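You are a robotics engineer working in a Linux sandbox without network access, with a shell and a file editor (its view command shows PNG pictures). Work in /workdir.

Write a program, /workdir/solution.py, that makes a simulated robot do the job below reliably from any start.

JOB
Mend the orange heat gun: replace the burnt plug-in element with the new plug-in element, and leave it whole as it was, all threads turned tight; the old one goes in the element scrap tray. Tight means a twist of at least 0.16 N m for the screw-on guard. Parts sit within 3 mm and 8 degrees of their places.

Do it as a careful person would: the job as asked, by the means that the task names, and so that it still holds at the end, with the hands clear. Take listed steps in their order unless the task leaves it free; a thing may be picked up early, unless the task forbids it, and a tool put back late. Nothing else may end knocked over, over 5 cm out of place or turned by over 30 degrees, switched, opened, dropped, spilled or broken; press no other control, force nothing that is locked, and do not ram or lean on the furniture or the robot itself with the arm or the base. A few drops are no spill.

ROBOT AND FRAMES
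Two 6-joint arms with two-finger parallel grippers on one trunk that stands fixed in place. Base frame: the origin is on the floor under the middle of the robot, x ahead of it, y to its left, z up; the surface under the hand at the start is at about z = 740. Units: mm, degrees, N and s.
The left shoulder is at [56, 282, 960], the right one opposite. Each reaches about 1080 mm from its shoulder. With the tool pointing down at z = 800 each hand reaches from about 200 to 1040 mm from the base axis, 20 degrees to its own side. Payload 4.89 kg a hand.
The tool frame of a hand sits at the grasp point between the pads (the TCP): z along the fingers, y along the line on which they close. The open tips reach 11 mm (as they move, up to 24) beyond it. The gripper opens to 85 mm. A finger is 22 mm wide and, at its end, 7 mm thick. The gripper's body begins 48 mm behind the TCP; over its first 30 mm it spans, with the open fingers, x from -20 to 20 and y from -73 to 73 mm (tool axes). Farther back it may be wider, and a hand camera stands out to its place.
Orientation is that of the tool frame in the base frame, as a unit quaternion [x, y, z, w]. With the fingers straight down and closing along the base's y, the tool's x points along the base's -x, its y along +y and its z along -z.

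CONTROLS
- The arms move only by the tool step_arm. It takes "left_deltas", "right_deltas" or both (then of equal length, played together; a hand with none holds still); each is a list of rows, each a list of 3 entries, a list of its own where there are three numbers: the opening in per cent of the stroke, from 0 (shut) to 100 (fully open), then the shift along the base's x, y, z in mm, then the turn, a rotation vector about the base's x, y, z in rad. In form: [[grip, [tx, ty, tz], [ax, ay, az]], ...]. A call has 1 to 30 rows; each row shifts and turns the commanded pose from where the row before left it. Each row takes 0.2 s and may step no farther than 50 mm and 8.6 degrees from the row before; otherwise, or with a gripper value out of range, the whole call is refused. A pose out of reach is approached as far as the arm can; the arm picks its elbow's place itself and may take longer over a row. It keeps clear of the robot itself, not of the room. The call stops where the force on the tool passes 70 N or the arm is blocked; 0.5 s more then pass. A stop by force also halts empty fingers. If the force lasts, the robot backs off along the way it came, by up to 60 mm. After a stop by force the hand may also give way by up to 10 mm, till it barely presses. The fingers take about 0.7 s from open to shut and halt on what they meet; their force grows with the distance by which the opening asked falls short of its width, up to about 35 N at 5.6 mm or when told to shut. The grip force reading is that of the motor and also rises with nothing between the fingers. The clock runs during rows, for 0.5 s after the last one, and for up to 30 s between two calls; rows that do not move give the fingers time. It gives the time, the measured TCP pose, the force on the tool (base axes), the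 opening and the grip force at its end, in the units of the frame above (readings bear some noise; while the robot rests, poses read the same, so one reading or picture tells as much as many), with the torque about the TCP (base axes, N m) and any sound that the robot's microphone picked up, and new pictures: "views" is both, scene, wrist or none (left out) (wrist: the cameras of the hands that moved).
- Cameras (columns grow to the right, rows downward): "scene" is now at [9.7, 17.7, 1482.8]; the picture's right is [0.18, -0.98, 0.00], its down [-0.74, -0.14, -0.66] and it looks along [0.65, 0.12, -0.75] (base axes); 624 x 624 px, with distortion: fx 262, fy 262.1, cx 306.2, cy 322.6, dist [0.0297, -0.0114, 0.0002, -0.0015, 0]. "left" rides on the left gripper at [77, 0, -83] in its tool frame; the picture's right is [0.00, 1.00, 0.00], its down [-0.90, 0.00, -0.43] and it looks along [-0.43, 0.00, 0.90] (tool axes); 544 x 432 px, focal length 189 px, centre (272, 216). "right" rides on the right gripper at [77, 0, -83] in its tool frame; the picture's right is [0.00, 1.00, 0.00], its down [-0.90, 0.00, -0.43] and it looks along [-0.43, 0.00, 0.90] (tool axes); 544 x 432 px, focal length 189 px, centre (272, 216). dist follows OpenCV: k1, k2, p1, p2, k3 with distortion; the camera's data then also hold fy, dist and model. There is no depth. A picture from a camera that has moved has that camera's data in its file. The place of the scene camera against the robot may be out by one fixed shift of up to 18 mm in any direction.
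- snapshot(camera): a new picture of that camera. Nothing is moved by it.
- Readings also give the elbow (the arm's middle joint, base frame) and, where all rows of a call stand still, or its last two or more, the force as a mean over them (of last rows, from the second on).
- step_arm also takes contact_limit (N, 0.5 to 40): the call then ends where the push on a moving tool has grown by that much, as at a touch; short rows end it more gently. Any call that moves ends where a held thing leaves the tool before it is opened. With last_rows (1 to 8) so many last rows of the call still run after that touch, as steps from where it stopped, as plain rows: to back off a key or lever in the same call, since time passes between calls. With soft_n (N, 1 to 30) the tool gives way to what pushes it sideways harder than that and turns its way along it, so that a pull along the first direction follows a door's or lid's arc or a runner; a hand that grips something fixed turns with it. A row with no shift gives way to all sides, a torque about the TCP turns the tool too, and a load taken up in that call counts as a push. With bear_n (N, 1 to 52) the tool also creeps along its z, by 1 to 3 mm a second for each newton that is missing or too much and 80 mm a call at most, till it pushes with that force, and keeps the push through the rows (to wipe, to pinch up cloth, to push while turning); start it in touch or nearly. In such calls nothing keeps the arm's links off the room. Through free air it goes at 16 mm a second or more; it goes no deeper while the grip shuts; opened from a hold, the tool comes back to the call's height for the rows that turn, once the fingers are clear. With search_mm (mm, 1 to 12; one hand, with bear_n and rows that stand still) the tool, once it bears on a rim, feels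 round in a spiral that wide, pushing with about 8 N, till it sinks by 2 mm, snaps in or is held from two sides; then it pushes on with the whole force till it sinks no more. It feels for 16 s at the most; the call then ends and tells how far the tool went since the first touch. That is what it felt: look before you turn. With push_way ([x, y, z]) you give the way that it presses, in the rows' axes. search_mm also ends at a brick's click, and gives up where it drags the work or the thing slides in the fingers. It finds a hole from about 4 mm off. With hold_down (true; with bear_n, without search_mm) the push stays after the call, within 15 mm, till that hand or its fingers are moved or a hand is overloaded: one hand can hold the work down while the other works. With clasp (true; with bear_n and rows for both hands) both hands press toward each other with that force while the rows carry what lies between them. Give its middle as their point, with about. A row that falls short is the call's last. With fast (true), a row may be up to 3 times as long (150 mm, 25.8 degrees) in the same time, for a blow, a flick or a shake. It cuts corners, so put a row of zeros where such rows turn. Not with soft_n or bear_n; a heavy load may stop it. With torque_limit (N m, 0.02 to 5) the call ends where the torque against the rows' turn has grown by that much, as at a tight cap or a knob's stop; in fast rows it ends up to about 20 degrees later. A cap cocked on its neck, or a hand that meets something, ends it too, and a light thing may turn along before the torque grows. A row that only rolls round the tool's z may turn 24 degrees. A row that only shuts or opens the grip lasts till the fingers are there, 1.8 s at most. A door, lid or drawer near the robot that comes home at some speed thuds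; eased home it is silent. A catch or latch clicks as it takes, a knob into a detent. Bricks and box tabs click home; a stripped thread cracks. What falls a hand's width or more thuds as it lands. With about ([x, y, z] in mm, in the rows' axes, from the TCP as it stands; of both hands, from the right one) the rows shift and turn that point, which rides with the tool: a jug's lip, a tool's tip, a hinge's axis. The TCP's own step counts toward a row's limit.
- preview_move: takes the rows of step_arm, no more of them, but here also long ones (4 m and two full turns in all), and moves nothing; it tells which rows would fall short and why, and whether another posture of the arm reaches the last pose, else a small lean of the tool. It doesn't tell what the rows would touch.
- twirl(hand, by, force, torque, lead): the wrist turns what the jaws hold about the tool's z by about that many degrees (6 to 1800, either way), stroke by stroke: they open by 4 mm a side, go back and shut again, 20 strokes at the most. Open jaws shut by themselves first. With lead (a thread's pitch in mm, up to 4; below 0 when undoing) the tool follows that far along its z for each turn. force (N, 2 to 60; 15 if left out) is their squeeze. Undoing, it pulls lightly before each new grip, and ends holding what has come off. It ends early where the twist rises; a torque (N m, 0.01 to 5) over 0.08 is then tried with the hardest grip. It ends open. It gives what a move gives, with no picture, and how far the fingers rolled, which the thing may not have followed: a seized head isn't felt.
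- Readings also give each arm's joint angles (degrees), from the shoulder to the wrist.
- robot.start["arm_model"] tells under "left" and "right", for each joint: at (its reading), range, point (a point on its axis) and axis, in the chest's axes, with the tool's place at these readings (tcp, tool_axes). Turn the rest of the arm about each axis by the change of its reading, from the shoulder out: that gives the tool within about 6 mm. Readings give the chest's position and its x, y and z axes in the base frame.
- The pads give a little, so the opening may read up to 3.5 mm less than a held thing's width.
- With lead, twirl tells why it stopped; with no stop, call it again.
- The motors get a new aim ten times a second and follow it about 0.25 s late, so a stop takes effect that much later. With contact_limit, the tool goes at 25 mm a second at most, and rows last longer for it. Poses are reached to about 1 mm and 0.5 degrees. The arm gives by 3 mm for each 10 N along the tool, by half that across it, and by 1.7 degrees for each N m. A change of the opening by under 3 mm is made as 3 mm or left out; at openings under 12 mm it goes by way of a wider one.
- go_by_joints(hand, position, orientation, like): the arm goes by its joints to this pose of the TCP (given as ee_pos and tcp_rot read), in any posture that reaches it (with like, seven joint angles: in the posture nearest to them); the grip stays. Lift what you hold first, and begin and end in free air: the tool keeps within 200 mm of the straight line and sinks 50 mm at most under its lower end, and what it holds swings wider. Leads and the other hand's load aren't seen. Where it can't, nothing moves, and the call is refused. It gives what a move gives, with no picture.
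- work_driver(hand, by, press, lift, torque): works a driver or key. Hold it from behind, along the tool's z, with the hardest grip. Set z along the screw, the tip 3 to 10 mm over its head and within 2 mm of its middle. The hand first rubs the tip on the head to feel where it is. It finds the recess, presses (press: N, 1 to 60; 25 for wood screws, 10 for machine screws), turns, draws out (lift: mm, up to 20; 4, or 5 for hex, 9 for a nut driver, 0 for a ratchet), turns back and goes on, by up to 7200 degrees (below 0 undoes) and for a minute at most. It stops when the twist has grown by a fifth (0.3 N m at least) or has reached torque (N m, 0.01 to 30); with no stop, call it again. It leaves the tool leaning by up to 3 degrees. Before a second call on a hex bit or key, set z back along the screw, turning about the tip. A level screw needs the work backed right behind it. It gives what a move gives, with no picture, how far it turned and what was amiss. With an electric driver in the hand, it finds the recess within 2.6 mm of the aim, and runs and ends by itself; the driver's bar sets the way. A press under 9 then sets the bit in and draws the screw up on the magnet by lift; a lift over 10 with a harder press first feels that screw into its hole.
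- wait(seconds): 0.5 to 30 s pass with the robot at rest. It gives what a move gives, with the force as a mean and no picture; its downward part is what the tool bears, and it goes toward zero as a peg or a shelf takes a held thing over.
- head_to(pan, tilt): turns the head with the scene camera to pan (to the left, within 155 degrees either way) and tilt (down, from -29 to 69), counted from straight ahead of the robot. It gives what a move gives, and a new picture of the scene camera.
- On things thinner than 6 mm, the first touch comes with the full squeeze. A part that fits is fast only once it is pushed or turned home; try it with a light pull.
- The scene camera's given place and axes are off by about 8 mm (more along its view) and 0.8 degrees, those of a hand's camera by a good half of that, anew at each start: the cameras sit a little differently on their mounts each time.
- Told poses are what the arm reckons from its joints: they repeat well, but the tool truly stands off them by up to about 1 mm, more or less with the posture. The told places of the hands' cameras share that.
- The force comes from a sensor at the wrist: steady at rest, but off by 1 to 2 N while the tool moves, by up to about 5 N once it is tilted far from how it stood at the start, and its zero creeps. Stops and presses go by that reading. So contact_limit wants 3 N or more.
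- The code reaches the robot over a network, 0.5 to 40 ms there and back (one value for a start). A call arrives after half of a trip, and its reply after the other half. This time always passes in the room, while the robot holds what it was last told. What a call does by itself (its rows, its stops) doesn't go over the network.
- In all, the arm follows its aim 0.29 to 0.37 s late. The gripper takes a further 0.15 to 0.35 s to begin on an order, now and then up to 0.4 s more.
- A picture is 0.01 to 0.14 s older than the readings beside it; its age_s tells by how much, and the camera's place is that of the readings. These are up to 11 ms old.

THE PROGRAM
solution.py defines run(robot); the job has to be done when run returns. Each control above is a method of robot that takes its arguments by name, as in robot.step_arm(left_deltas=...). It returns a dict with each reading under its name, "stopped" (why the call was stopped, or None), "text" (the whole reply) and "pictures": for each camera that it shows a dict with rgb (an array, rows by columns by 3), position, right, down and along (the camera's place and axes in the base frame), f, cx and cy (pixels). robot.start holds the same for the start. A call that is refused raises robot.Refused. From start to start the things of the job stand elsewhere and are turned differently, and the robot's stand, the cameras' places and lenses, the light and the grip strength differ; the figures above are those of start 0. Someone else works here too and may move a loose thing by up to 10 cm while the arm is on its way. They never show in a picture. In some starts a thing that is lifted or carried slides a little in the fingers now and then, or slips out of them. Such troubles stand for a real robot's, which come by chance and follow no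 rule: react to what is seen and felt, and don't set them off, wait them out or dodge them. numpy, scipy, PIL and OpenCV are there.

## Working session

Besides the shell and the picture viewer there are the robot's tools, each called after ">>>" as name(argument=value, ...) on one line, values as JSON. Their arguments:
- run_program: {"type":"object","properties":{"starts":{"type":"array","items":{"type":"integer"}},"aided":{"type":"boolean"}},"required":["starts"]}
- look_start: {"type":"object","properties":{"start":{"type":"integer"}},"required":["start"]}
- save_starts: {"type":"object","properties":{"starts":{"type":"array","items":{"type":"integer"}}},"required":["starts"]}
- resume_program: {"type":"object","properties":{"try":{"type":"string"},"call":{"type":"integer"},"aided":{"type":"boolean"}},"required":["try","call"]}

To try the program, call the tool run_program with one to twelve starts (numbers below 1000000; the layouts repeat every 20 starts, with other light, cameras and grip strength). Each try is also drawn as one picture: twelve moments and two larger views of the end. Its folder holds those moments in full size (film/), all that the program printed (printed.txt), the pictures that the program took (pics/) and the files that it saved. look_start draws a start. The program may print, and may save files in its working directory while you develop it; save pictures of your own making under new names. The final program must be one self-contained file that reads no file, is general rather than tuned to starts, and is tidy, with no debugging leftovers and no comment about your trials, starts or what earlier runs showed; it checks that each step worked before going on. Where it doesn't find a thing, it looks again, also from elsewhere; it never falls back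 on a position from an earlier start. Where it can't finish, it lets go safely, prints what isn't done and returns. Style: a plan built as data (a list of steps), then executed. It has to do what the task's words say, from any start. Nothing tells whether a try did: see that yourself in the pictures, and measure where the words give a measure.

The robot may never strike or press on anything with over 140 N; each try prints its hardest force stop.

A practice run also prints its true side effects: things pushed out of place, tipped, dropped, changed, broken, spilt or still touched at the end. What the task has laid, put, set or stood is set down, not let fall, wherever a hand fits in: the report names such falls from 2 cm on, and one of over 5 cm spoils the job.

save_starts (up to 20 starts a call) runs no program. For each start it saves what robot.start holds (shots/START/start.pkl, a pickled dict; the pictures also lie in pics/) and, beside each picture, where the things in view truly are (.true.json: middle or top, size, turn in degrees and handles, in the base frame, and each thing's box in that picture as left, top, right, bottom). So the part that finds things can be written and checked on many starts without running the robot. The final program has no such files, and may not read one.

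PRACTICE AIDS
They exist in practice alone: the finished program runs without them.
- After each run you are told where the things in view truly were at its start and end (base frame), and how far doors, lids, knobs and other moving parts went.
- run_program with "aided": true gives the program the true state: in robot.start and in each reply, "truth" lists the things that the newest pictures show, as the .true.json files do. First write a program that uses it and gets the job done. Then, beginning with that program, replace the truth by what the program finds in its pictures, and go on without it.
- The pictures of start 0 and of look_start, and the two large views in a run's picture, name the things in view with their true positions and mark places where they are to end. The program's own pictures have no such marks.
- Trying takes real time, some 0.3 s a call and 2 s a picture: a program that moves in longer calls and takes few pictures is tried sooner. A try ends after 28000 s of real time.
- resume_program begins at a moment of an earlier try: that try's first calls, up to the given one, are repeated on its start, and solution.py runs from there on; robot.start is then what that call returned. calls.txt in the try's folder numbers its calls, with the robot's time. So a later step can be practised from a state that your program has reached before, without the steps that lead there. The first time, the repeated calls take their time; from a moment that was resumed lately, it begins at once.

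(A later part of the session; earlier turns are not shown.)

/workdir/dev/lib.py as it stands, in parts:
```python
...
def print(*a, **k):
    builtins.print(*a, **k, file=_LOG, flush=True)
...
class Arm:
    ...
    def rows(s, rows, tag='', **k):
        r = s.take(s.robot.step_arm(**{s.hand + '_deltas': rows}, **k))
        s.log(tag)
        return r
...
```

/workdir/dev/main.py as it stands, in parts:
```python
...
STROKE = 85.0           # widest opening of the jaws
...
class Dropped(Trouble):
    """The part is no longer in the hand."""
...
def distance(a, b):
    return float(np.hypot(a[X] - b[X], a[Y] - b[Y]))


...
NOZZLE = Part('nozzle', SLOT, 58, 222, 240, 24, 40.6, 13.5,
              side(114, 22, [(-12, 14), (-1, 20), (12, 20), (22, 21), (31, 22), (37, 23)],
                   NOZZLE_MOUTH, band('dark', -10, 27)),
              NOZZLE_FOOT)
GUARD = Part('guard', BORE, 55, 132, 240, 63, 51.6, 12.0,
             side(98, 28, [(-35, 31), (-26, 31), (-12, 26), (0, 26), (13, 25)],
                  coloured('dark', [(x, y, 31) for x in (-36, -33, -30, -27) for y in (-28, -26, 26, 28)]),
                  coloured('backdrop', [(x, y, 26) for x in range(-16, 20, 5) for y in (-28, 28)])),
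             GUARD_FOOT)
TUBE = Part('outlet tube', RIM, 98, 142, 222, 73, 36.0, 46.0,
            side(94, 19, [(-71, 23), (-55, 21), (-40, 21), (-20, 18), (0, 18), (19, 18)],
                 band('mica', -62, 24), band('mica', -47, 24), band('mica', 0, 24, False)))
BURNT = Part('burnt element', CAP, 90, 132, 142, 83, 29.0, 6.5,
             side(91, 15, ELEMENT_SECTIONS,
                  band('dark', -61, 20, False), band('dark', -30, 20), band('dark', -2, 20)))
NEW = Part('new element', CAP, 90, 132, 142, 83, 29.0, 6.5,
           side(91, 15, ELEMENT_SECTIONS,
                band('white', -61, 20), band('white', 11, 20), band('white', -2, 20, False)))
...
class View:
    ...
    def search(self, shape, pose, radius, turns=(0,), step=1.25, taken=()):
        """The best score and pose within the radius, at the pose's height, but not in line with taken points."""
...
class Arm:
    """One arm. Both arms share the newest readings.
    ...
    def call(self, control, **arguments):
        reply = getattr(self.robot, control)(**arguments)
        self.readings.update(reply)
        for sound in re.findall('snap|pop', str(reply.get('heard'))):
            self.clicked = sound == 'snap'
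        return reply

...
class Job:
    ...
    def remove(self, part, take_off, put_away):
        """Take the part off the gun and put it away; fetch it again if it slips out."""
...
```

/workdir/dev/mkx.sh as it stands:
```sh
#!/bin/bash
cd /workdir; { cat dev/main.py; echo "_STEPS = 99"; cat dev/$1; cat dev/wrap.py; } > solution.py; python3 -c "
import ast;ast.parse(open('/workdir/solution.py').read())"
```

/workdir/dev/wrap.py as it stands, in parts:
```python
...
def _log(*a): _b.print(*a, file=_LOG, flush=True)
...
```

View /workdir/runs/065_start126/film.png

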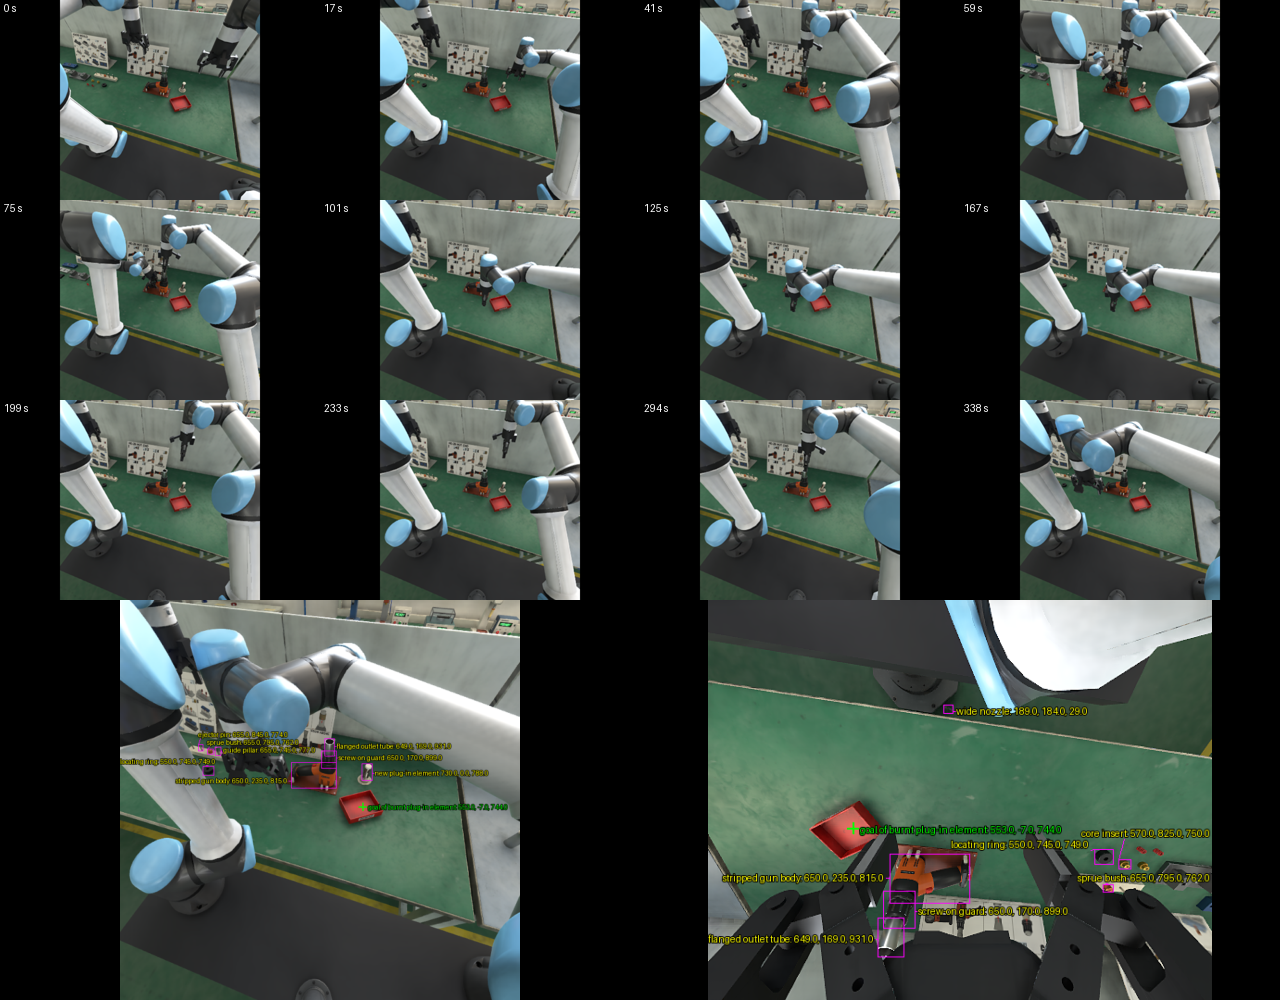

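View /workdir/runs/065_start117/film.png

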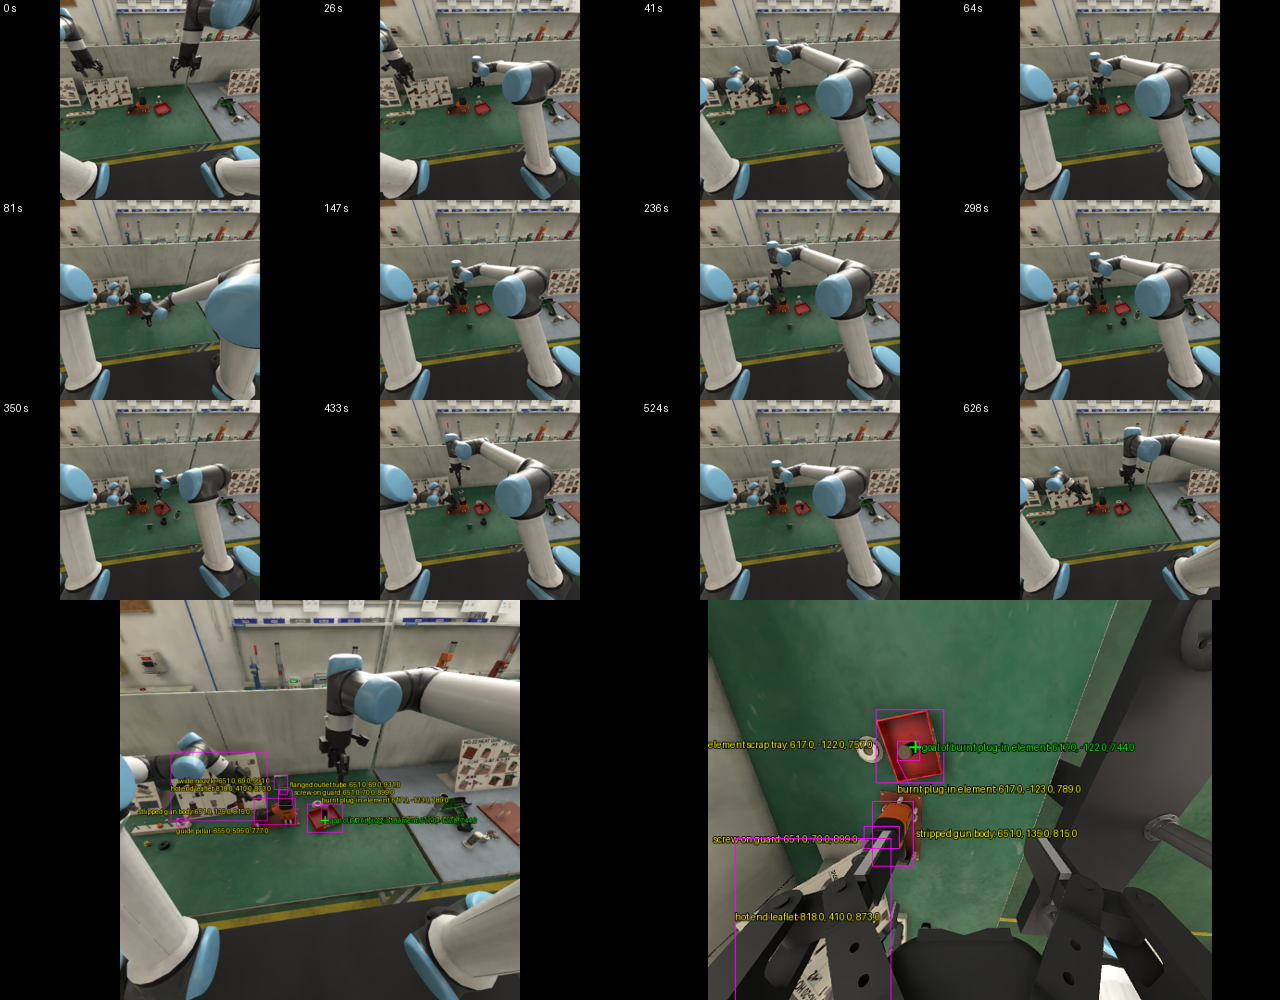

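```bash
cd /workdir; sed -n 55,82p runs/065_start126/calls.txt | tr '\n' ';'; echo; ls runs/065_start126 runs/065_start126/pics | tr '\n' ' ' | cut -c1-1800; echo; ls runs/065_start117/pics/*.png | wc -l; cat dev/mont.py
```

```text
55 67.9 s wait;56 68.8 s step_arm;57 69.8 s step_arm;58 70.9 s step_arm;59 72.0 s step_arm;60 73.0 s step_arm;61 74.1 s step_arm;62 75.2 s step_arm;63 76.2 s step_arm;64 77.1 s step_arm;65 77.1 s preview_move;66 78.6 s step_arm;67 78.6 s preview_move;68 80.9 s step_arm;69 82.5 s step_arm;70 84.6 s step_arm;71 86.2 s step_arm;72 88.1 s step_arm;73 91.2 s step_arm;74 91.2 s preview_move;75 91.2 s preview_move;76 91.3 s preview_move;77 91.3 s preview_move;78 92.4 s step_arm;79 92.4 s preview_move;80 93.5 s step_arm;81 93.5 s snapshot;82 100.8 s preview_move;
runs/065_start126: calls.txt film film.png pics printed.txt solution.py  runs/065_start126/pics: 000_left.json 000_left.png 000_right.json 000_right.png 000_scene.json 000_scene.png 004_right.json 004_right.png 007_right.json 007_right.png 010_right.json 010_right.png 012_right.json 012_right.png 015_right.json 015_right.png 017_right.json 017_right.png 019_right.json 019_right.png 022_right.json 022_right.png 033_right.json 033_right.png 037_right.json 037_right.png 039_right.json 039_right.png 045_right.json 045_right.png 054_right.json 054_right.png 056_right.json 056_right.png 060_right.json 060_right.png 065_right.json 065_right.png 097_right.json 097_right.png 108_right.json 108_right.png 118_right.json 118_right.png 128_right.json 128_right.png 138_right.json 138_right.png 148_right.json 148_right.png 158_right.json 158_right.png 168_right.json 168_right.png 177_right.json 177_right.png 187_right.json 187_right.png 195_right.json 195_right.png 203_right.json 203_right.png 250_right.json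 250_right.png 257_right.json 257_right.png 285_right.json 285_right.png 291_right.json 291_right.png 307_right.json 307_right.png 332_right.json 332_right.png 365_right.json 365_right.png 373_right.json 373_right.png 389_right.json 389_right.png 396_right.json 396_right.png 402_right.json 402_right.png 410_right.json 410_right.png 419_right.json 419_right.png 425_right.json 425_right.png 431_right.json 431_right.png 437_right.json 437_right.png 445_right.json 445_right.png 453_right.json 453_right.png 464_right.json 464_right.png 

66
import sys,cv2,numpy as np
# usage: mont.py out cols scale [crop x0,y0,x1,y1|-] files...
out,cols,sc,crop=sys.argv[1],int(sys.argv[2]),float(sys.argv[3]),sys.argv[4]
ims=[]
for f in sys.argv[5:]:
    im=cv2.imread(f)
    if crop!='-':
        x0,y0,x1,y1=map(int,crop.split(',')); im=im[y0:y1,x0:x1]
    im=cv2.resize(im,None,fx=sc,fy=sc,interpolation=cv2.INTER_CUBIC if sc>=1 else cv2.INTER_AREA)
    lab=f.replace('runs/','').replace('.png','').replace('/pics','').replace('/files','')
    cv2.putText(im,lab[-34:],(3,14),0,0.45,(0,255,255),1)
    ims.append(im)
h=max(i.shape[0] for i in ims); w=max(i.shape[1] for i in ims)
ims=[cv2.copyMakeBorder(i,0,h-i.shape[0],0,w-i.shape[1],0) for i in ims]
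while len(ims)%cols: ims.append(np.zeros_like(ims[0]))
cv2.imwrite(out,np.vstack([np.hstack(ims[i:i+cols]) for i in range(0,len(ims),cols)]))
```

```bash
cd /workdir; cat > dev/t28.py <<'E'
import re,glob
import numpy as np
seen=set()
for run in sorted(glob.glob('runs/0*_start*')):
    try: L=open(run+'/log.txt').read().split('\n')
    except: continue
    step='';prev=None;axis=None
    for i,l in enumerate(L):
        if l.startswith('====='): step=' '.join(l.split()[1:5])
        m=re.match(r'< measure_on_gun \w+ -> \[\s*([-\d.]+)\s+([-\d.]+)',l)
        if m: axis=np.array([float(m[1]),float(m[2])])
        m=re.match(r'\s+#(\d+) \[(\d+)\] r \S+ p=\[([^\]]*)\]',l)
        if not m: continue
        p=np.array(m[3].split(),float)
        if 'left the tool' in l and not any('TEST' in x for x in L[:i]):
            row=re.search(r'row (\d+)',l)[1]
            res='?'
            for x in L[i+1:]:
                k=re.match(r'< (seek|find_lying|is_on_gun) (\w+).*?-> (\[[^\]]*\]|True)',x)
                if k: res=k[1]+' '+k[2]+' '+(k[3] if k[3]=='True' else str((np.array(k[3][1:-1].split(),float)[:2]-p[:2]).round())); break
            rec=any('> take_fallen' in x for x in L[max(0,i-14):i])
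            key=(run.split('start')[-1],step,tuple((p/20).round()))
            if key not in seen and not rec:
                seen.add(key); print(run[5:],step[:20].ljust(20),'from',(prev-[*axis,740]).round(),'to',(p-[*axis,740]).round(),'row',row,res)
        prev=p
E
python3 dev/t28.py
```

```text
026_start15 put the nozzle down  from [ -0.  -0. 269.] to [  0.   0. 326.] row 3 ?
027_start15 pull the nozzle off  from [ -0.  -0. 269.] to [  0.  -0. 325.] row 3 seek rim [-146.   78.]
027_start15 put the tube and     from [-141.   55.   85.] to [-140.   55.  125.] row 3 seek rim [-5. 22.]
027_start18 push the nozzle on   from [-222.  -80.   66.] to [-222.  -80.  309.] row 8 ?
027_start2 push the nozzle on   from [-176. -157.   27.] to [-176. -157.   68.] row 3 seek slot [-0. 13.]
033_start0 pull the nozzle off  from [-231.  -44.  150.] to [-232.  -45.   61.] row 4 ?
034_start0 lift the tube and    from [-235. -372.   28.] to [-236. -372.  151.] row 5 seek rim [ 0. 46.]
035_start18 unscrew the guard    from [ -1.   0. 200.] to [ -1.   0. 292.] row 4 is_on_gun guard True
036_start45 put the tube and     from [-156. -376.  114.] to [-156. -376.  260.] row 5 seek rim [6. 1.]
037_start50 unscrew the guard    from [  0.   1. 200.] to [  0.   1. 234.] row 2 is_on_gun guard True
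040_start56 pull the nozzle off  from [-224.  -60.   76.] to [-224.  -60.   54.] row 1 seek slot [2. 4.]
043_start67 put the tube and     from [-202. -284.  345.] to [-201. -284.  225.] row 5 find_lying outlet [90. 11.]
062_start100 push the nozzle on   from [-227.  -55.   26.] to [-227.  -55.   67.] row 3 seek slot [-4. 16.]
062_start94 screw the guard on   from [-256. -210.   64.] to [-257. -210.  104.] row 3 seek bore [-16.   0.]
062_start96 pull the nozzle off  from [ -0.  -0. 267.] to [-28.  -6. 345.] row 4 find_lying nozzle [-79.  55.]
062_start98 screw the guard on   from [-167.   -6.   64.] to [-167.   -6.  104.] row 3 seek bore [-26. -17.]
062_start98 screw the guard on   from [-194.  -23.   64.] to [-194.  -23.  104.] row 3 find_lying guard [72.  9.]
063_start104 unscrew the guard    from [  1.  -0. 200.] to [  1.   0. 268.] row 3 is_on_gun guard True
063_start109 push the nozzle on   from [-198. -131.   24.] to [-198. -130.   64.] row 3 seek slot [0. 6.]
063_start136 push the nozzle on   from [-228.  -56.  345.] to [-40. -10. 345.] row 6 find_lying nozzle [-275.  157.]
```

```bash
cd /workdir; cat > dev/x_real.py <<'E'

# throwaway: let parts go at a random point of the real carry path, to practise the recovery
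_rng = np.random.default_rng(); _carry = Job.carry_to; _play = Arm.play
_pick = lambda parts, p: parts[_rng.choice(len(parts), p=p)]
_todo = {(_pick([NOZZLE, GUARD, TUBE, BURNT], [.3, .25, .25, .2]), False), (_pick([NOZZLE, GUARD, TUBE, NEW], [.3, .25, .25, .2]), True)}
_arm = {}
def _c(job, pose, over=0.0):
    key = (job.hold.part, over > 0)
    if key in _todo:
        _todo.remove(key)
        far = distance(pose, job.right.position)
        _arm.update(job=job, left=_rng.uniform(0, far + 170) + (100 if over else 0))
    try: _carry(job, pose, over)
    finally: _arm.clear()
def _p(arm, rows, **options):
    if _arm and arm.side == 'right':
        for k, row in enumerate(rows):
            _arm['left'] -= np.linalg.norm(row[1])
            if _arm['left'] < 0:
                job = _arm['job']; part = job.hold.part; _arm.clear()
                wide = 100 * (part.width + 20) / STROKE
                _play(arm, [r if i < k else [wide, *r[1:]] for i, r in enumerate(rows[:k + 3])])
                _log('TEST DROP', part.name, arm.position - [*job.axis, job.bench]); print('TEST DROP', part.name, (arm.position - [*job.axis, job.bench]).round())
                arm.call('wait', seconds=1)
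                raise Dropped('test')
    return _play(arm, rows, **options)
Job.carry_to = _c; Arm.play = _p
E
bash dev/mkx.sh x_real.py
```

```text
(no output)
```

>>> run_program(starts=[0,1,3,4,6,8,9,10,11,12,13,17], aided=true)

```text
start 0: the program ran to its end; ended at 1167 s after 891 calls; force stops 0; side effects: none; picture: runs/066_start0/film.png
truly, at the start (base frame, mm): flanged outlet tube middle [600.0, 120.0, 931.0], turned -90.0 degrees; new plug-in element middle [680.0, -50.0, 788.0], turned -90.0 degrees; screw-on guard middle [600.0, 120.0, 899.0], turned -90.0 degrees; wide nozzle middle [600.0, 120.0, 991.0], turned -90.0 degrees; element scrap tray top [518.0, -163.0, 744.0], turned -95.0 degrees; element scrap tray middle [518.0, -163.0, 757.0], turned -95.0 degrees
truly, at the end (base frame, mm): flanged outlet tube middle [601.0, 120.0, 931.0], turned -102.0 degrees; new plug-in element middle [601.0, 120.0, 917.0], turned -90.0 degrees; screw-on guard middle [601.0, 120.0, 899.0], turned -93.0 degrees; wide nozzle middle [601.0, 120.0, 991.0], turned 89.0 degrees; burnt plug-in element middle [524.0, -165.0, 789.0], turned -92.0 degrees; element scrap tray top [524.0, -165.0, 744.0], turned -95.0 degrees; stripped gun body middle [601.0, 185.0, 815.0], turned -90.0 degrees; hot end leaflet middle [788.0, 509.0, 873.0], turned -83.0 degrees; element scrap tray middle [524.0, -165.0, 757.0], turned -95.0 degrees; guide pillar middle [605.0, 645.0, 777.0], turned -90.0 degrees
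TEST DROP nozzle [-130.  -38.  343.]
The nozzle has slipped out of the fingers.
Looking for the nozzle on the bench.
TEST DROP outlet tube [-242. -350.  343.]
The outlet tube has slipped out of the fingers.
Looking for the outlet tube on the bench.
The heat gun is mended.

start 1: the program ran to its end; ended at 2912 s after 3509 calls; force stops 0; side effects: none; picture: runs/066_start1/film.png
truly, at the start (base frame, mm): flanged outlet tube middle [600.0, 120.0, 931.0], turned -90.0 degrees; new plug-in element middle [680.0, -50.0, 788.0], turned -90.0 degrees; screw-on guard middle [600.0, 120.0, 899.0], turned -90.0 degrees; wide nozzle middle [600.0, 120.0, 991.0], turned -90.0 degrees; element scrap tray top [462.0, 47.0, 744.0], turned 106.0 degrees
truly, at the end (base frame, mm): flanged outlet tube middle [599.0, 121.0, 931.0], turned -91.0 degrees; new plug-in element middle [599.0, 121.0, 917.0], turned -91.0 degrees; screw-on guard middle [599.0, 120.0, 900.0], turned -95.0 degrees; wide nozzle middle [599.0, 121.0, 991.0], turned 89.0 degrees; burnt plug-in element middle [462.0, 44.0, 789.0], turned -90.0 degrees; element scrap tray top [462.0, 47.0, 744.0], turned 106.0 degrees; stripped gun body middle [599.0, 185.0, 815.0], turned -90.0 degrees; hot end leaflet middle [807.0, 401.0, 873.0], turned -96.0 degrees; element scrap tray middle [462.0, 47.0, 757.0], turned 106.0 degrees; guide pillar middle [605.0, 645.0, 777.0], turned -90.0 degrees
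TEST DROP outlet tube [  2.   0. 344.]
The outlet tube has slipped out of the fingers.
TEST DROP nozzle [-16. -27. 344.]
The nozzle has slipped out of the fingers.
Looking for the nozzle on the bench.
The heat gun is mended.

start 3: the program ran to its end; ended at 1736 s after 1642 calls; force stops 0; side effects: rg burnt was dropped, not set down; picture: runs/066_start3/film.png
truly, at the start (base frame, mm): flanged outlet tube middle [600.0, 170.0, 931.0], turned -90.0 degrees; new plug-in element middle [680.0, 0.0, 788.0], turned -90.0 degrees; screw-on guard middle [600.0, 170.0, 899.0], turned -90.0 degrees; wide nozzle middle [600.0, 170.0, 991.0], turned -90.0 degrees; element scrap tray top [514.0, -15.0, 744.0], turned -77.0 degrees
truly, at the end (base frame, mm): flanged outlet tube middle [601.0, 170.0, 931.0], turned -90.0 degrees; new plug-in element middle [601.0, 171.0, 917.0], turned -94.0 degrees; screw-on guard middle [601.0, 171.0, 899.0], turned -95.0 degrees; wide nozzle middle [601.0, 170.0, 991.0], turned 89.0 degrees; burnt plug-in element middle [513.0, -17.0, 789.0], turned -51.0 degrees; element scrap tray top [513.0, -16.0, 744.0], turned -77.0 degrees; stripped gun body middle [601.0, 236.0, 815.0], turned -90.0 degrees; hot end leaflet middle [808.0, 394.0, 873.0], turned -87.0 degrees; element scrap tray middle [513.0, -16.0, 757.0], turned -77.0 degrees; guide pillar middle [605.0, 695.0, 777.0], turned -90.0 degrees
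TEST DROP burnt element [ -88. -186.  213.]
The burnt element has slipped out of the fingers.
Looking for the burnt element on the bench.
Putting the new element down to grip it afresh.
The nozzle has slipped out of the fingers.
Looking for the nozzle on the bench.
TEST DROP nozzle [-237.  -76.  344.]
The nozzle has slipped out of the fingers.
Looking for the nozzle on the bench.
The heat gun is mended.

start 4: the program ran to its end; ended at 448 s after 300 calls; force stops 0; side effects: none; picture: runs/066_start4/film.png
truly, at the start (base frame, mm): flanged outlet tube middle [600.0, 70.0, 931.0], turned -90.0 degrees; new plug-in element middle [680.0, -100.0, 788.0], turned -90.0 degrees; screw-on guard middle [600.0, 70.0, 899.0], turned -90.0 degrees; wide nozzle middle [600.0, 70.0, 991.0], turned -90.0 degrees; element scrap tray top [566.0, -277.0, 744.0], turned -120.0 degrees; element scrap tray middle [566.0, -277.0, 757.0], turned -120.0 degrees
truly, at the end (base frame, mm): 
TEST DROP outlet tube [-158.   21.  193.]
The outlet tube has slipped out of the fingers.
Looking for the outlet tube on the bench.
Could not lift the tube and its sleeve off: the outlet tube cannot be gripped.
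Not done: lift the tube and its sleeve off; pull the burnt element out and scrap it; plug the new element in; put the tube and its sleeve back; screw the guard on tight; push the nozzle on; let go of the gun; check the gun; take the hands away.

start 6: the program ran to its end; ended at 707 s after 409 calls; force stops 0; side effects: none; picture: runs/066_start6/film.png
truly, at the start (base frame, mm): flanged outlet tube middle [650.0, 170.0, 931.0], turned -90.0 degrees; new plug-in element middle [730.0, 0.0, 788.0], turned -90.0 degrees; screw-on guard middle [650.0, 170.0, 899.0], turned -90.0 degrees; wide nozzle middle [650.0, 170.0, 991.0], turned -90.0 degrees; element scrap tray top [553.0, -8.0, 744.0], turned -55.0 degrees; stripped gun body middle [650.0, 235.0, 815.0], turned -90.0 degrees
truly, at the end (base frame, mm): flanged outlet tube middle [649.0, 170.0, 931.0], turned -99.0 degrees; new plug-in element middle [649.0, 170.0, 917.0], turned -90.0 degrees; screw-on guard middle [649.0, 170.0, 900.0], turned -90.0 degrees; wide nozzle middle [649.0, 170.0, 991.0], turned -92.0 degrees; burnt plug-in element middle [551.0, -10.0, 789.0], turned -90.0 degrees; element scrap tray top [553.0, -8.0, 744.0], turned -55.0 degrees; stripped gun body middle [649.0, 235.0, 815.0], turned -90.0 degrees; hot end leaflet middle [897.0, 420.0, 873.0], turned -90.0 degrees; element scrap tray middle [553.0, -8.0, 757.0], turned -55.0 degrees; guide pillar middle [655.0, 695.0, 777.0], turned -90.0 degrees
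TEST DROP outlet tube [-172. -336.  164.]
The outlet tube has slipped out of the fingers.
Looking for the outlet tube on the bench.
The heat gun is mended.

start 8: the program ran to its end; ended at 2829 s after 5226 calls; force stops 0; side effects: rg guard on the floor; picture: runs/066_start8/film.png
truly, at the start (base frame, mm): flanged outlet tube middle [650.0, 170.0, 931.0], turned -90.0 degrees; new plug-in element middle [730.0, 0.0, 788.0], turned -90.0 degrees; screw-on guard middle [650.0, 170.0, 899.0], turned -90.0 degrees; wide nozzle middle [650.0, 170.0, 991.0], turned -90.0 degrees; element scrap tray top [573.0, -167.0, 744.0], turned -83.0 degrees
truly, at the end (base frame, mm): flanged outlet tube middle [650.0, 170.0, 931.0], turned -91.0 degrees; mica sleeve middle [650.0, 170.0, 902.0], turned -91.0 degrees; new plug-in element middle [730.0, 0.0, 788.0], turned -90.0 degrees; screw-on guard middle [336.0, -438.0, 28.0], turned 103.0 degrees; wide nozzle middle [456.0, 40.0, 769.0], turned -90.0 degrees; element scrap tray top [573.0, -167.0, 744.0], turned -83.0 degrees; guide pillar middle [655.0, 695.0, 777.0], turned -90.0 degrees; guide pillar middle [655.0, 745.0, 777.0], turned -90.0 degrees; element scrap tray middle [573.0, -167.0, 757.0], turned -83.0 degrees; locating ring middle [550.0, 745.0, 749.0], turned -90.0 degrees; stripped gun body middle [650.0, 234.0, 815.0], turned -90.0 degrees; sprue bush middle [655.0, 795.0, 762.0], turned -90.0 degrees; ejector pin middle [655.0, 845.0, 774.0], turned -90.0 degrees; core insert middle [570.0, 825.0, 750.0], turned -90.0 degrees
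TEST DROP guard [-208. -267.  346.]
The guard has slipped out of the fingers.
Looking for the guard on the bench.
Could not unscrew the guard: the guard cannot be stood up.
Not done: unscrew the guard; lift the tube and its sleeve off; pull the burnt element out and scrap it; plug the new element in; put the tube and its sleeve back; screw the guard on tight; push the nozzle on; let go of the gun; check the gun; take the hands away.

start 9: the program ran to its end; ended at 2957 s after 5108 calls; force stops 0; side effects: rg guard on the floor; picture: runs/066_start9/film.png
truly, at the start (base frame, mm): flanged outlet tube middle [650.0, 120.0, 931.0], turned -90.0 degrees; new plug-in element middle [730.0, -50.0, 788.0], turned -90.0 degrees; screw-on guard middle [650.0, 120.0, 899.0], turned -90.0 degrees; wide nozzle middle [650.0, 120.0, 991.0], turned -90.0 degrees; element scrap tray top [558.0, -157.0, 744.0], turned -61.0 degrees; stripped gun body middle [650.0, 185.0, 815.0], turned -90.0 degrees
truly, at the end (base frame, mm): flanged outlet tube middle [651.0, 120.0, 931.0], turned -90.0 degrees; mica sleeve middle [651.0, 120.0, 902.0], turned -90.0 degrees; new plug-in element middle [730.0, -50.0, 788.0], turned -90.0 degrees; screw-on guard middle [411.0, -181.0, 29.0], turned -119.0 degrees; wide nozzle middle [445.0, 6.0, 769.0], turned -91.0 degrees; element scrap tray top [558.0, -157.0, 744.0], turned -61.0 degrees; element scrap tray middle [558.0, -157.0, 757.0], turned -61.0 degrees; guide pillar middle [655.0, 645.0, 777.0], turned -90.0 degrees; guide pillar middle [655.0, 695.0, 777.0], turned -90.0 degrees; locating ring middle [550.0, 695.0, 749.0], turned -90.0 degrees; stripped gun body middle [651.0, 185.0, 815.0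], turned -90.0 degrees; sprue bush middle [655.0, 745.0, 762.0], turned -90.0 degrees; ejector pin middle [655.0, 795.0, 774.0], turned -90.0 degrees; core insert middle [570.0, 775.0, 750.0], turned -90.0 degrees
TEST DROP guard [-157.   10.  153.]
The guard has slipped out of the fingers.
Looking for the guard on the bench.
Could not unscrew the guard: the guard cannot be stood up.
Not done: unscrew the guard; lift the tube and its sleeve off; pull the burnt element out and scrap it; plug the new element in; put the tube and its sleeve back; screw the guard on tight; push the nozzle on; let go of the gun; check the gun; take the hands away.

start 10: the program ran to its end; ended at 747 s after 474 calls; force stops 0; side effects: none; picture: runs/066_start10/film.png
truly, at the start (base frame, mm): flanged outlet tube middle [650.0, 70.0, 931.0], turned -90.0 degrees; new plug-in element middle [730.0, -100.0, 788.0], turned -90.0 degrees; screw-on guard middle [650.0, 70.0, 899.0], turned -90.0 degrees; wide nozzle middle [650.0, 70.0, 991.0], turned -90.0 degrees; element scrap tray top [635.0, -240.0, 744.0], turned -117.0 degrees
truly, at the end (base frame, mm): flanged outlet tube middle [649.0, 70.0, 931.0], turned -88.0 degrees; new plug-in element middle [649.0, 70.0, 917.0], turned -91.0 degrees; screw-on guard middle [649.0, 70.0, 900.0], turned -92.0 degrees; wide nozzle middle [649.0, 70.0, 991.0], turned -88.0 degrees; burnt plug-in element middle [635.0, -240.0, 789.0], turned -91.0 degrees; element scrap tray top [635.0, -240.0, 744.0], turned -117.0 degrees; stripped gun body middle [649.0, 135.0, 815.0], turned -90.0 degrees; hot end leaflet middle [845.0, 410.0, 873.0], turned -80.0 degrees; element scrap tray middle [635.0, -240.0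, 757.0], turned -117.0 degrees; guide pillar middle [655.0, 595.0, 777.0], turned -90.0 degrees
TEST DROP outlet tube [-197. -310.  164.]
The outlet tube has slipped out of the fingers.
Looking for the outlet tube on the bench.
TEST DROP outlet tube [-125. -197.  344.]
The outlet tube has slipped out of the fingers.
Looking for the outlet tube on the bench.
The heat gun is mended.

start 11: the program ran to its end; ended at 715 s after 464 calls; force stops 0; side effects: none; picture: runs/066_start11/film.png
truly, at the start (base frame, mm): flanged outlet tube middle [600.0, 120.0, 931.0], turned -90.0 degrees; new plug-in element middle [680.0, -50.0, 788.0], turned -90.0 degrees; screw-on guard middle [600.0, 120.0, 899.0], turned -90.0 degrees; wide nozzle middle [600.0, 120.0, 991.0], turned -90.0 degrees; element scrap tray top [480.0, -143.0, 744.0], turned -96.0 degrees; stripped gun body middle [600.0, 185.0, 815.0], turned -90.0 degrees
truly, at the end (base frame, mm): flanged outlet tube middle [600.0, 120.0, 931.0], turned -89.0 degrees; screw-on guard middle [600.0, 120.0, 899.0], turned -96.0 degrees; wide nozzle middle [600.0, 120.0, 991.0], turned -89.0 degrees; burnt plug-in element middle [478.0, -143.0, 789.0], turned -90.0 degrees; element scrap tray top [480.0, -143.0, 744.0], turned -96.0 degrees; stripped gun body middle [600.0, 185.0, 815.0], turned -90.0 degrees; hot end leaflet middle [831.0, 323.0, 873.0], turned -84.0 degrees; element scrap tray middle [480.0, -143.0, 757.0], turned -96.0 degrees; guide pillar middle [605.0, 645.0, 777.0], turned -90.0 degrees
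TEST DROP guard [-160. -429.  186.]
The guard has slipped out of the fingers.
Looking for the guard on the bench.
TEST DROP new element [ -0.   1. 285.]
The new element has slipped out of the fingers.
The heat gun is mended.

start 12: the program ran to its end; ended at 1184 s after 879 calls; force stops 0; side effects: none; picture: runs/066_start12/film.png
truly, at the start (base frame, mm): flanged outlet tube middle [650.0, 70.0, 931.0], turned -90.0 degrees; new plug-in element middle [730.0, -100.0, 788.0], turned -90.0 degrees; screw-on guard middle [650.0, 70.0, 899.0], turned -90.0 degrees; wide nozzle middle [650.0, 70.0, 991.0], turned -90.0 degrees; element scrap tray top [604.0, -249.0, 744.0], turned -80.0 degrees; element scrap tray middle [604.0, -249.0, 757.0], turned -80.0 degrees
truly, at the end (base frame, mm): flanged outlet tube middle [651.0, 70.0, 931.0], turned -90.0 degrees; new plug-in element middle [651.0, 70.0, 917.0], turned -91.0 degrees; screw-on guard middle [651.0, 70.0, 900.0], turned 157.0 degrees; wide nozzle middle [651.0, 70.0, 991.0], turned 89.0 degrees; burnt plug-in element middle [604.0, -251.0, 789.0], turned -90.0 degrees; element scrap tray top [604.0, -249.0, 744.0], turned -80.0 degrees; stripped gun body middle [651.0, 135.0, 815.0], turned -90.0 degrees; hot end leaflet middle [889.0, 389.0, 873.0], turned -100.0 degrees; element scrap tray middle [604.0, -249.0, 757.0], turned -80.0 degrees; guide pillar middle [655.0, 595.0, 777.0], turned -90.0 degrees
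TEST DROP guard [-189.   11.  185.]
The guard has slipped out of the fingers.
Looking for the guard on the bench.
TEST DROP nozzle [-198. -129.  344.]
The nozzle has slipped out of the fingers.
Looking for the nozzle on the bench.
The heat gun is mended.

start 13: the program ran to its end; ended at 441 s after 329 calls; force stops 0; side effects: none; picture: runs/066_start13/film.png
truly, at the start (base frame, mm): flanged outlet tube middle [600.0, 220.0, 931.0], turned -90.0 degrees; new plug-in element middle [680.0, 50.0, 788.0], turned -90.0 degrees; screw-on guard middle [600.0, 220.0, 899.0], turned -90.0 degrees; wide nozzle middle [600.0, 220.0, 991.0], turned -90.0 degrees; element scrap tray top [470.0, -87.0, 744.0], turned -122.0 degrees; element scrap tray middle [470.0, -87.0, 757.0], turned -122.0 degrees; stripped gun body middle [600.0, 285.0, 815.0], turned -90.0 degrees
truly, at the end (base frame, mm): flanged outlet tube middle [599.0, 220.0, 931.0], turned -90.0 degrees; new plug-in element middle [680.0, 50.0, 788.0], turned -90.0 degrees; screw-on guard middle [599.0, 220.0, 899.0], turned -90.0 degrees; wide nozzle middle [491.0, -53.0, 758.0], turned 44.0 degrees; element scrap tray top [472.0, -88.0, 744.0], turned -123.0 degrees; guide pillar middle [605.0, 745.0, 777.0], turned -90.0 degrees; element scrap tray middle [472.0, -88.0, 757.0], turned -123.0 degrees; guide pillar middle [605.0, 795.0, 777.0], turned -90.0 degrees; locating ring middle [500.0, 795.0, 749.0], turned -90.0 degrees; stripped gun body middle [599.0, 285.0, 815.0], turned -90.0 degrees; sprue bush middle [605.0, 845.0, 762.0], turned -90.0 degrees; ejector pin middle [605.0, 895.0, 774.0], turned -90.0 degrees; core insert middle [520.0, 875.0, 750.0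], turned -90.0 degrees
TEST DROP nozzle [-197. -125.  182.]
The nozzle has slipped out of the fingers.
Looking for the nozzle on the bench.
Looking for the nozzle on the bench.
Looking for the nozzle on the bench.
Looking for the nozzle on the bench.
Looking for the nozzle on the bench.
Looking for the nozzle on the bench.
Looking for the nozzle on the bench.
Looking for the nozzle on the bench.
Could not pull the nozzle off: the views of the nozzle do not agree.
Not done: pull the nozzle off; unscrew the guard; lift the tube and its sleeve off; pull the burnt element out and scrap it; plug the new element in; put the tube and its sleeve back; screw the guard on tight; push the nozzle on; let go of the gun; check the gun; take the hands away.

start 17: the program ran to its end; ended at 1226 s after 919 calls; force stops 0; side effects: none; picture: runs/066_start17/film.png
truly, at the start (base frame, mm): flanged outlet tube middle [650.0, 70.0, 931.0], turned -90.0 degrees; new plug-in element middle [730.0, -100.0, 788.0], turned -90.0 degrees; screw-on guard middle [650.0, 70.0, 899.0], turned -90.0 degrees; wide nozzle middle [650.0, 70.0, 991.0], turned -90.0 degrees; element scrap tray top [617.0, -122.0, 744.0], turned -72.0 degrees
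truly, at the end (base frame, mm): flanged outlet tube middle [649.0, 69.0, 931.0], turned -33.0 degrees; new plug-in element middle [649.0, 69.0, 917.0], turned -90.0 degrees; screw-on guard middle [649.0, 69.0, 900.0], turned -90.0 degrees; wide nozzle middle [649.0, 69.0, 991.0], turned 88.0 degrees; burnt plug-in element middle [580.0, -160.0, 789.0], turned -90.0 degrees; element scrap tray top [581.0, -161.0, 744.0], turned 1.0 degrees; stripped gun body middle [649.0, 134.0, 815.0], turned -90.0 degrees; hot end leaflet middle [818.0, 410.0, 873.0], turned -85.0 degrees; element scrap tray middle [581.0, -161.0, 757.0], turned 1.0 degrees; guide pillar middle [655.0, 595.0, 777.0], turned -90.0 degrees
TEST DROP outlet tube [-101. -207.  344.]
The outlet tube has slipped out of the fingers.
Looking for the outlet tube on the bench.
TEST DROP nozzle [  0.  -1. 344.]
The nozzle has slipped out of the fingers.
Looking for the nozzle on the bench.
Looking for the nozzle on the bench.
The heat gun is mended.
```

```bash
cd /workdir; cp dev/main.py solution.py; cmp solution.py runs/065_start114/solution.py && echo "solution.py = program of run 065"; f() { grep -E "TEST|^> (retr|find_l|take_f|lay_d|stand_up|pick_up|grasp|set_d)|look_down_on|< seek|left the tool|< locate|grip_heading" runs/066_start$1/log.txt | sed -n "$2" | cut -c1-175; }; echo ---4; f 4 '8,26p'; echo ---13; f 13 '3,12p'; echo ---9; f 9 '5,26p'; echo ---8; f 8 '5,14p'
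```

```text
solution.py = program of run 065
---4
< seek rim -> None
> find_lying outlet tube [440.4 89.4 936.1]
< look_down_on outlet tube -> (1.00 [389.34 61.35 740. 32. 0. ]) T[tube [370, 50, 762] top 797 yaw -50 tilt 92]
> stand_up outlet tube [389.34 61.35 740. 32. 0. ]
> take_fallen outlet tube [389.34 61.35 740. 32. 0. ] 19 [ 32. 212.]
< look_down_on outlet tube -> (1.00 [ 389.37 -286.99 740. 272. 0. ]) T[tube [389, -262, 762] top 797 yaw -179 tilt 92]
> take_fallen outlet tube [ 389.37 -286.99 740. 272. 0. ] 19 (272.00) 38
< seek rim -> [ 387.79 -272.59 840.59 -82.87 0. ]
> pick_up outlet tube
< grip_heading outlet tube -> -82.87 T[tube [389, -271, 789] top 838 yaw 34 tilt 180]
< locate outlet tube -> [ 387.75 -272.37 840.59 -82.87 0. ] T[tube [389, -271, 789] top 838 yaw 34 tilt 180]
< grip_heading outlet tube -> -82.87 T[tube [389, -271, 789] top 838 yaw 34 tilt 180]
> grasp outlet tube [ 387.75 -272.37 840.59 -82.87 0. ] -82.87
< grip_heading outlet tube -> -82.87 T[tube [389, -271, 790] top 839 yaw 34 tilt 180]
< locate outlet tube -> [ 387.71 -272.4 840.59 -82.87 0. ] T[tube [389, -271, 790] top 839 yaw 34 tilt 180]
< grip_heading outlet tube -> -82.87 T[tube [389, -271, 790] top 839 yaw 34 tilt 180]
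> grasp outlet tube [ 387.71 -272.4 840.59 -82.87 0. ] -82.87
< grip_heading outlet tube -> -82.87 T[tube [389, -271, 789] top 838 yaw 34 tilt 180]
< locate outlet tube -> [ 387.47 -272.52 840.59 -82.87 0. ] T[tube [389, -271, 789] top 838 yaw 34 tilt 180]
---13
TEST DROP nozzle [-196.66 -124.71  181.99]
> retrieve nozzle [400.5 94.7 923.8]
< seek slot -> [ 413.9 -50.74 799.51 -115.63 0. ]
> pick_up nozzle
< grip_heading nozzle -> -115.63 T[nozzle [491, -53, 758] top 789 yaw 44 tilt 114]
> retrieve nozzle [ 413.9 -50.74 799.51 -115.63 0. ]
< seek slot -> [ 413.5 -57.31 799.51 -115.26 0. ]
< grip_heading nozzle -> -115.26 T[nozzle [491, -53, 758] top 789 yaw 44 tilt 114]
> retrieve nozzle [ 413.5 -57.31 799.51 -115.26 0. ]
< seek slot -> [ 413.46 -58.07 799.51 -115.6 0. ]
---9
> retrieve guard [495.4 130.5 894.3]
< seek bore -> None
< seek gfoot -> None
> find_lying guard [495.4 130.5 894.3]
< look_down_on guard -> (0.71 [226.45 124.47 740. 48. 0. ]) T[guard [411, -181, 29] top 69 yaw -119 tilt 98]
< look_down_on guard -> (-1.00 [270.16 383.47 740.85 320. 0. ]) T[guard [411, -181, 29] top 69 yaw -119 tilt 98]
< look_down_on guard -> (-1.00 [676.16 439.47 740.85 260. 0. ]) T[guard [411, -181, 29] top 69 yaw -119 tilt 98]
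< look_down_on guard -> (0.74 [234.05 194.82 740. 40. 0. ]) T[guard [411, -181, 29] top 69 yaw -119 tilt 98]
< look_down_on guard -> (0.71 [233.66 -94.15 740. 320. 0. ]) T[guard [411, -181, 29] top 69 yaw -119 tilt 98]
< look_down_on guard -> (0.71 [233.68 -36.69 740. 320. 0. ]) T[guard [411, -181, 29] top 69 yaw -119 tilt 98]
< look_down_on guard -> (0.68 [232.66 150.26 740. 40. 0. ]) T[guard [411, -181, 29] top 69 yaw -119 tilt 98]
< look_down_on guard -> (-1.00 [641.16 453.47 740.85 260. 0. ]) T[guard [411, -181, 29] top 69 yaw -119 tilt 98]
< look_down_on guard -> (0.74 [235.87 143.69 740. 40. 0. ]) T[guard [411, -181, 29] top 69 yaw -119 tilt 98]
< look_down_on guard -> (0.61 [609.17 305.82 740. 104. 0. ]) T[guard [411, -181, 29] top 69 yaw -119 tilt 98]
< look_down_on guard -> (0.71 [ 233.71 -162.03 740. 320. 0. ]) T[guard [411, -181, 29] top 69 yaw -119 tilt 98]
< look_down_on guard -> (0.71 [237.8 -68.1 740. 328. 0. ]) T[guard [411, -181, 29] top 69 yaw -119 tilt 98]
< look_down_on guard -> (0.74 [ 234.65 -122.75 740. 320. 0. ]) T[guard [411, -181, 29] top 69 yaw -119 tilt 98]
< look_down_on guard -> (0.27 [518.19 181.23 740. 224. 0. ]) T[guard [411, -181, 29] top 69 yaw -119 tilt 98]
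< look_down_on guard -> (0.72 [243.93 -41.21 740. 336. 0. ]) T[guard [411, -181, 29] top 69 yaw -119 tilt 98]
< seek bore -> None
< seek gfoot -> None
> find_lying guard [ 234.65 -122.75 740. 320. 0. ]
---8
> retrieve guard [ 441.2 -96.5 1086.8]
< seek bore -> None
< seek gfoot -> None
> find_lying guard [ 441.2 -96.5 1086.8]
< look_down_on guard -> (0.68 [ 230.52 -119.28 740. 320. 0. ]) T[guard [336, -438, 28] top 68 yaw 103 tilt 97]
< look_down_on guard -> (0.67 [242.24 133.08 740. 8. 0. ]) T[guard [336, -438, 28] top 68 yaw 103 tilt 97]
< look_down_on guard -> (0.74 [232.13 -63.85 740. 320. 0. ]) T[guard [336, -438, 28] top 68 yaw 103 tilt 97]
< look_down_on guard -> (0.74 [232.8 250.58 740. 40. 0. ]) T[guard [336, -438, 28] top 68 yaw 103 tilt 97]
< look_down_on guard -> (0.71 [231.58 80.09 740. 40. 0. ]) T[guard [336, -438, 28] top 68 yaw 103 tilt 97]
< look_down_on guard -> (0.62 [ 477.62 -103.57 740. 160. 0. ]) T[guard [336, -438, 28] top 68 yaw 103 tilt 97]
```

```bash
cd /workdir; s() { grep -B$3 "$2" runs/066_start$1/log.txt | grep -o "#[0-9]* snapshot" | head -$4 | tr -d '#a-z ' | while read n; do printf "runs/066_start$1/v%03d.png " $n; done; }; A=$(s 4 "< look_down_on" 2 2); B=$(s 4 "< seek rim -> \[" 2 1); C=$(s 13 "< seek slot -> \[" 2 1); echo $A $B $C; python3 dev/mont.py pics/m66.png 2 2.2 120,80,420,330 $A $B $C; f() { grep -E "TEST|^> (retr|find_l|take_f|lay_d|stand_up|pick_up|grasp|set_d)|look_down_on|< seek.*\[|left the tool|< locate" runs/066_start$1/log.txt | sed -n "/TEST DROP $3/,\$p" | sed -n "$2" | cut -c1-165; }; echo ---1; f 1 '1,22p' nozzle; echo ---3; f 3 '1,16p' burnt
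```

```text
runs/066_start4/v187.png runs/066_start4/v211.png runs/066_start4/v235.png runs/066_start13/v093.png
---1
TEST DROP nozzle [-16.25 -27.36 343.76]
> retrieve nozzle [ 581.9 92. 1085. ]
> find_lying nozzle [ 581.9 92. 1085. ]
< look_down_on nozzle -> (0.59 [691.54 219.75 740. 0. 0. ]) T[nozzle [533, -257, 764] top 796 yaw -129 tilt 83]
< look_down_on nozzle -> (0.67 [626.56 91.71 740. 328. 0. ]) T[nozzle [533, -257, 764] top 796 yaw -129 tilt 83]
< look_down_on nozzle -> (0.57 [571.6 94.58 740. 232. 0. ]) T[nozzle [533, -257, 764] top 796 yaw -129 tilt 83]
< look_down_on nozzle -> (0.58 [707.46 202.51 740. 72. 0. ]) T[nozzle [533, -257, 764] top 796 yaw -129 tilt 83]
< look_down_on nozzle -> (0.50 [ 169.25 -203. 740. 96. 0. ]) T[nozzle [533, -257, 764] top 796 yaw -129 tilt 83]
< look_down_on nozzle -> (-1.00 [159.96 229.01 741.14 40. 0. ]) T[nozzle [533, -257, 764] top 796 yaw -129 tilt 83]
< look_down_on nozzle -> (0.52 [164.98 -27.22 740. 272. 0. ]) T[nozzle [533, -257, 764] top 796 yaw -129 tilt 83]
< look_down_on nozzle -> (0.69 [ 527.63 -264.62 740. 56. 0. ]) T[nozzle [533, -257, 764] top 796 yaw -129 tilt 83]
< look_down_on nozzle -> (0.44 [571.2 279.17 740. 144. 0. ]) T[nozzle [533, -257, 764] top 796 yaw -129 tilt 83]
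< look_down_on nozzle -> (0.49 [565.19 271.82 740. 96. 0. ]) T[nozzle [533, -257, 764] top 796 yaw -129 tilt 83]
< look_down_on nozzle -> (0.72 [ 546.71 -236.13 740. 232. 0. ]) T[nozzle [533, -257, 764] top 796 yaw -129 tilt 83]
< look_down_on nozzle -> (0.01 [366.76 244.85 740. 184. 0. ]) T[nozzle [533, -257, 764] top 796 yaw -129 tilt 83]
> find_lying nozzle [ 546.71 -236.13 740. 232. 0. ]
< look_down_on nozzle -> (0.67 [ 527.37 -263.2 740. 48. 0. ]) T[nozzle [533, -257, 764] top 796 yaw -129 tilt 83]
< look_down_on nozzle -> (0.70 [ 523.52 -264.85 740. 48. 0. ]) T[nozzle [533, -257, 764] top 796 yaw -129 tilt 83]
< look_down_on nozzle -> (0.05 [678.17 108.83 740. 0. 0. ]) T[nozzle [533, -257, 764] top 796 yaw -129 tilt 83]
< look_down_on nozzle -> (0.58 [708.41 202.85 740. 72. 0. ]) T[nozzle [533, -257, 764] top 796 yaw -129 tilt 83]
< look_down_on nozzle -> (0.49 [ 164.78 -202.9 740. 88. 0. ]) T[nozzle [533, -257, 764] top 796 yaw -129 tilt 83]
< look_down_on nozzle -> (-1.00 [635.96 376.01 741.14 340. 0. ]) T[nozzle [533, -257, 764] top 796 yaw -129 tilt 83]
---3
TEST DROP burnt element [ -88.48 -186.13  213.29]
> retrieve burnt element [513.7 -14.8 955.5]
> find_lying burnt element [513.7 -14.8 955.5]
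< look_down_on burnt element -> (0.86 [483.32 -82.24 740. 200. 0. ]) T[burnt [509, -74, 773] top 811 yaw 77 tilt 65]
> stand_up burnt element [483.32 -82.24 740. 200. 0. ]
> take_fallen burnt element [483.32 -82.24 740. 200. 0. ] 15 [200. 380.]
< look_down_on burnt element -> (1.00 [ 459.33 -289.48 740. 272. 0. ]) T[burnt [457, -263, 755] top 777 yaw -180 tilt 91]
> take_fallen burnt element [ 459.33 -289.48 740. 272. 0. ] 15 (272.00) 38
< seek cap -> [ 457.02 -272.48 832.11 -82.73 0. ]
> pick_up burnt element
< locate burnt element -> [ 456.64 -272.63 832.11 -82.73 0. ] T[burnt [455, -274, 785] top 830 yaw -56 tilt 0]
> grasp burnt element [ 456.64 -272.63 832.11 -82.73 0. ] -82.73
> set_down [513.54 -16.09 836.11 -82.73 0. ]
> pick_up new element
< locate new element -> [680.77 1.12 835.11 -82.73 0. ] T[new p [680, 0, 788] top 833 yaw -90 tilt 0]
> grasp new element [680.77 1.12 835.11 -82.73 0. ] -82.73
```

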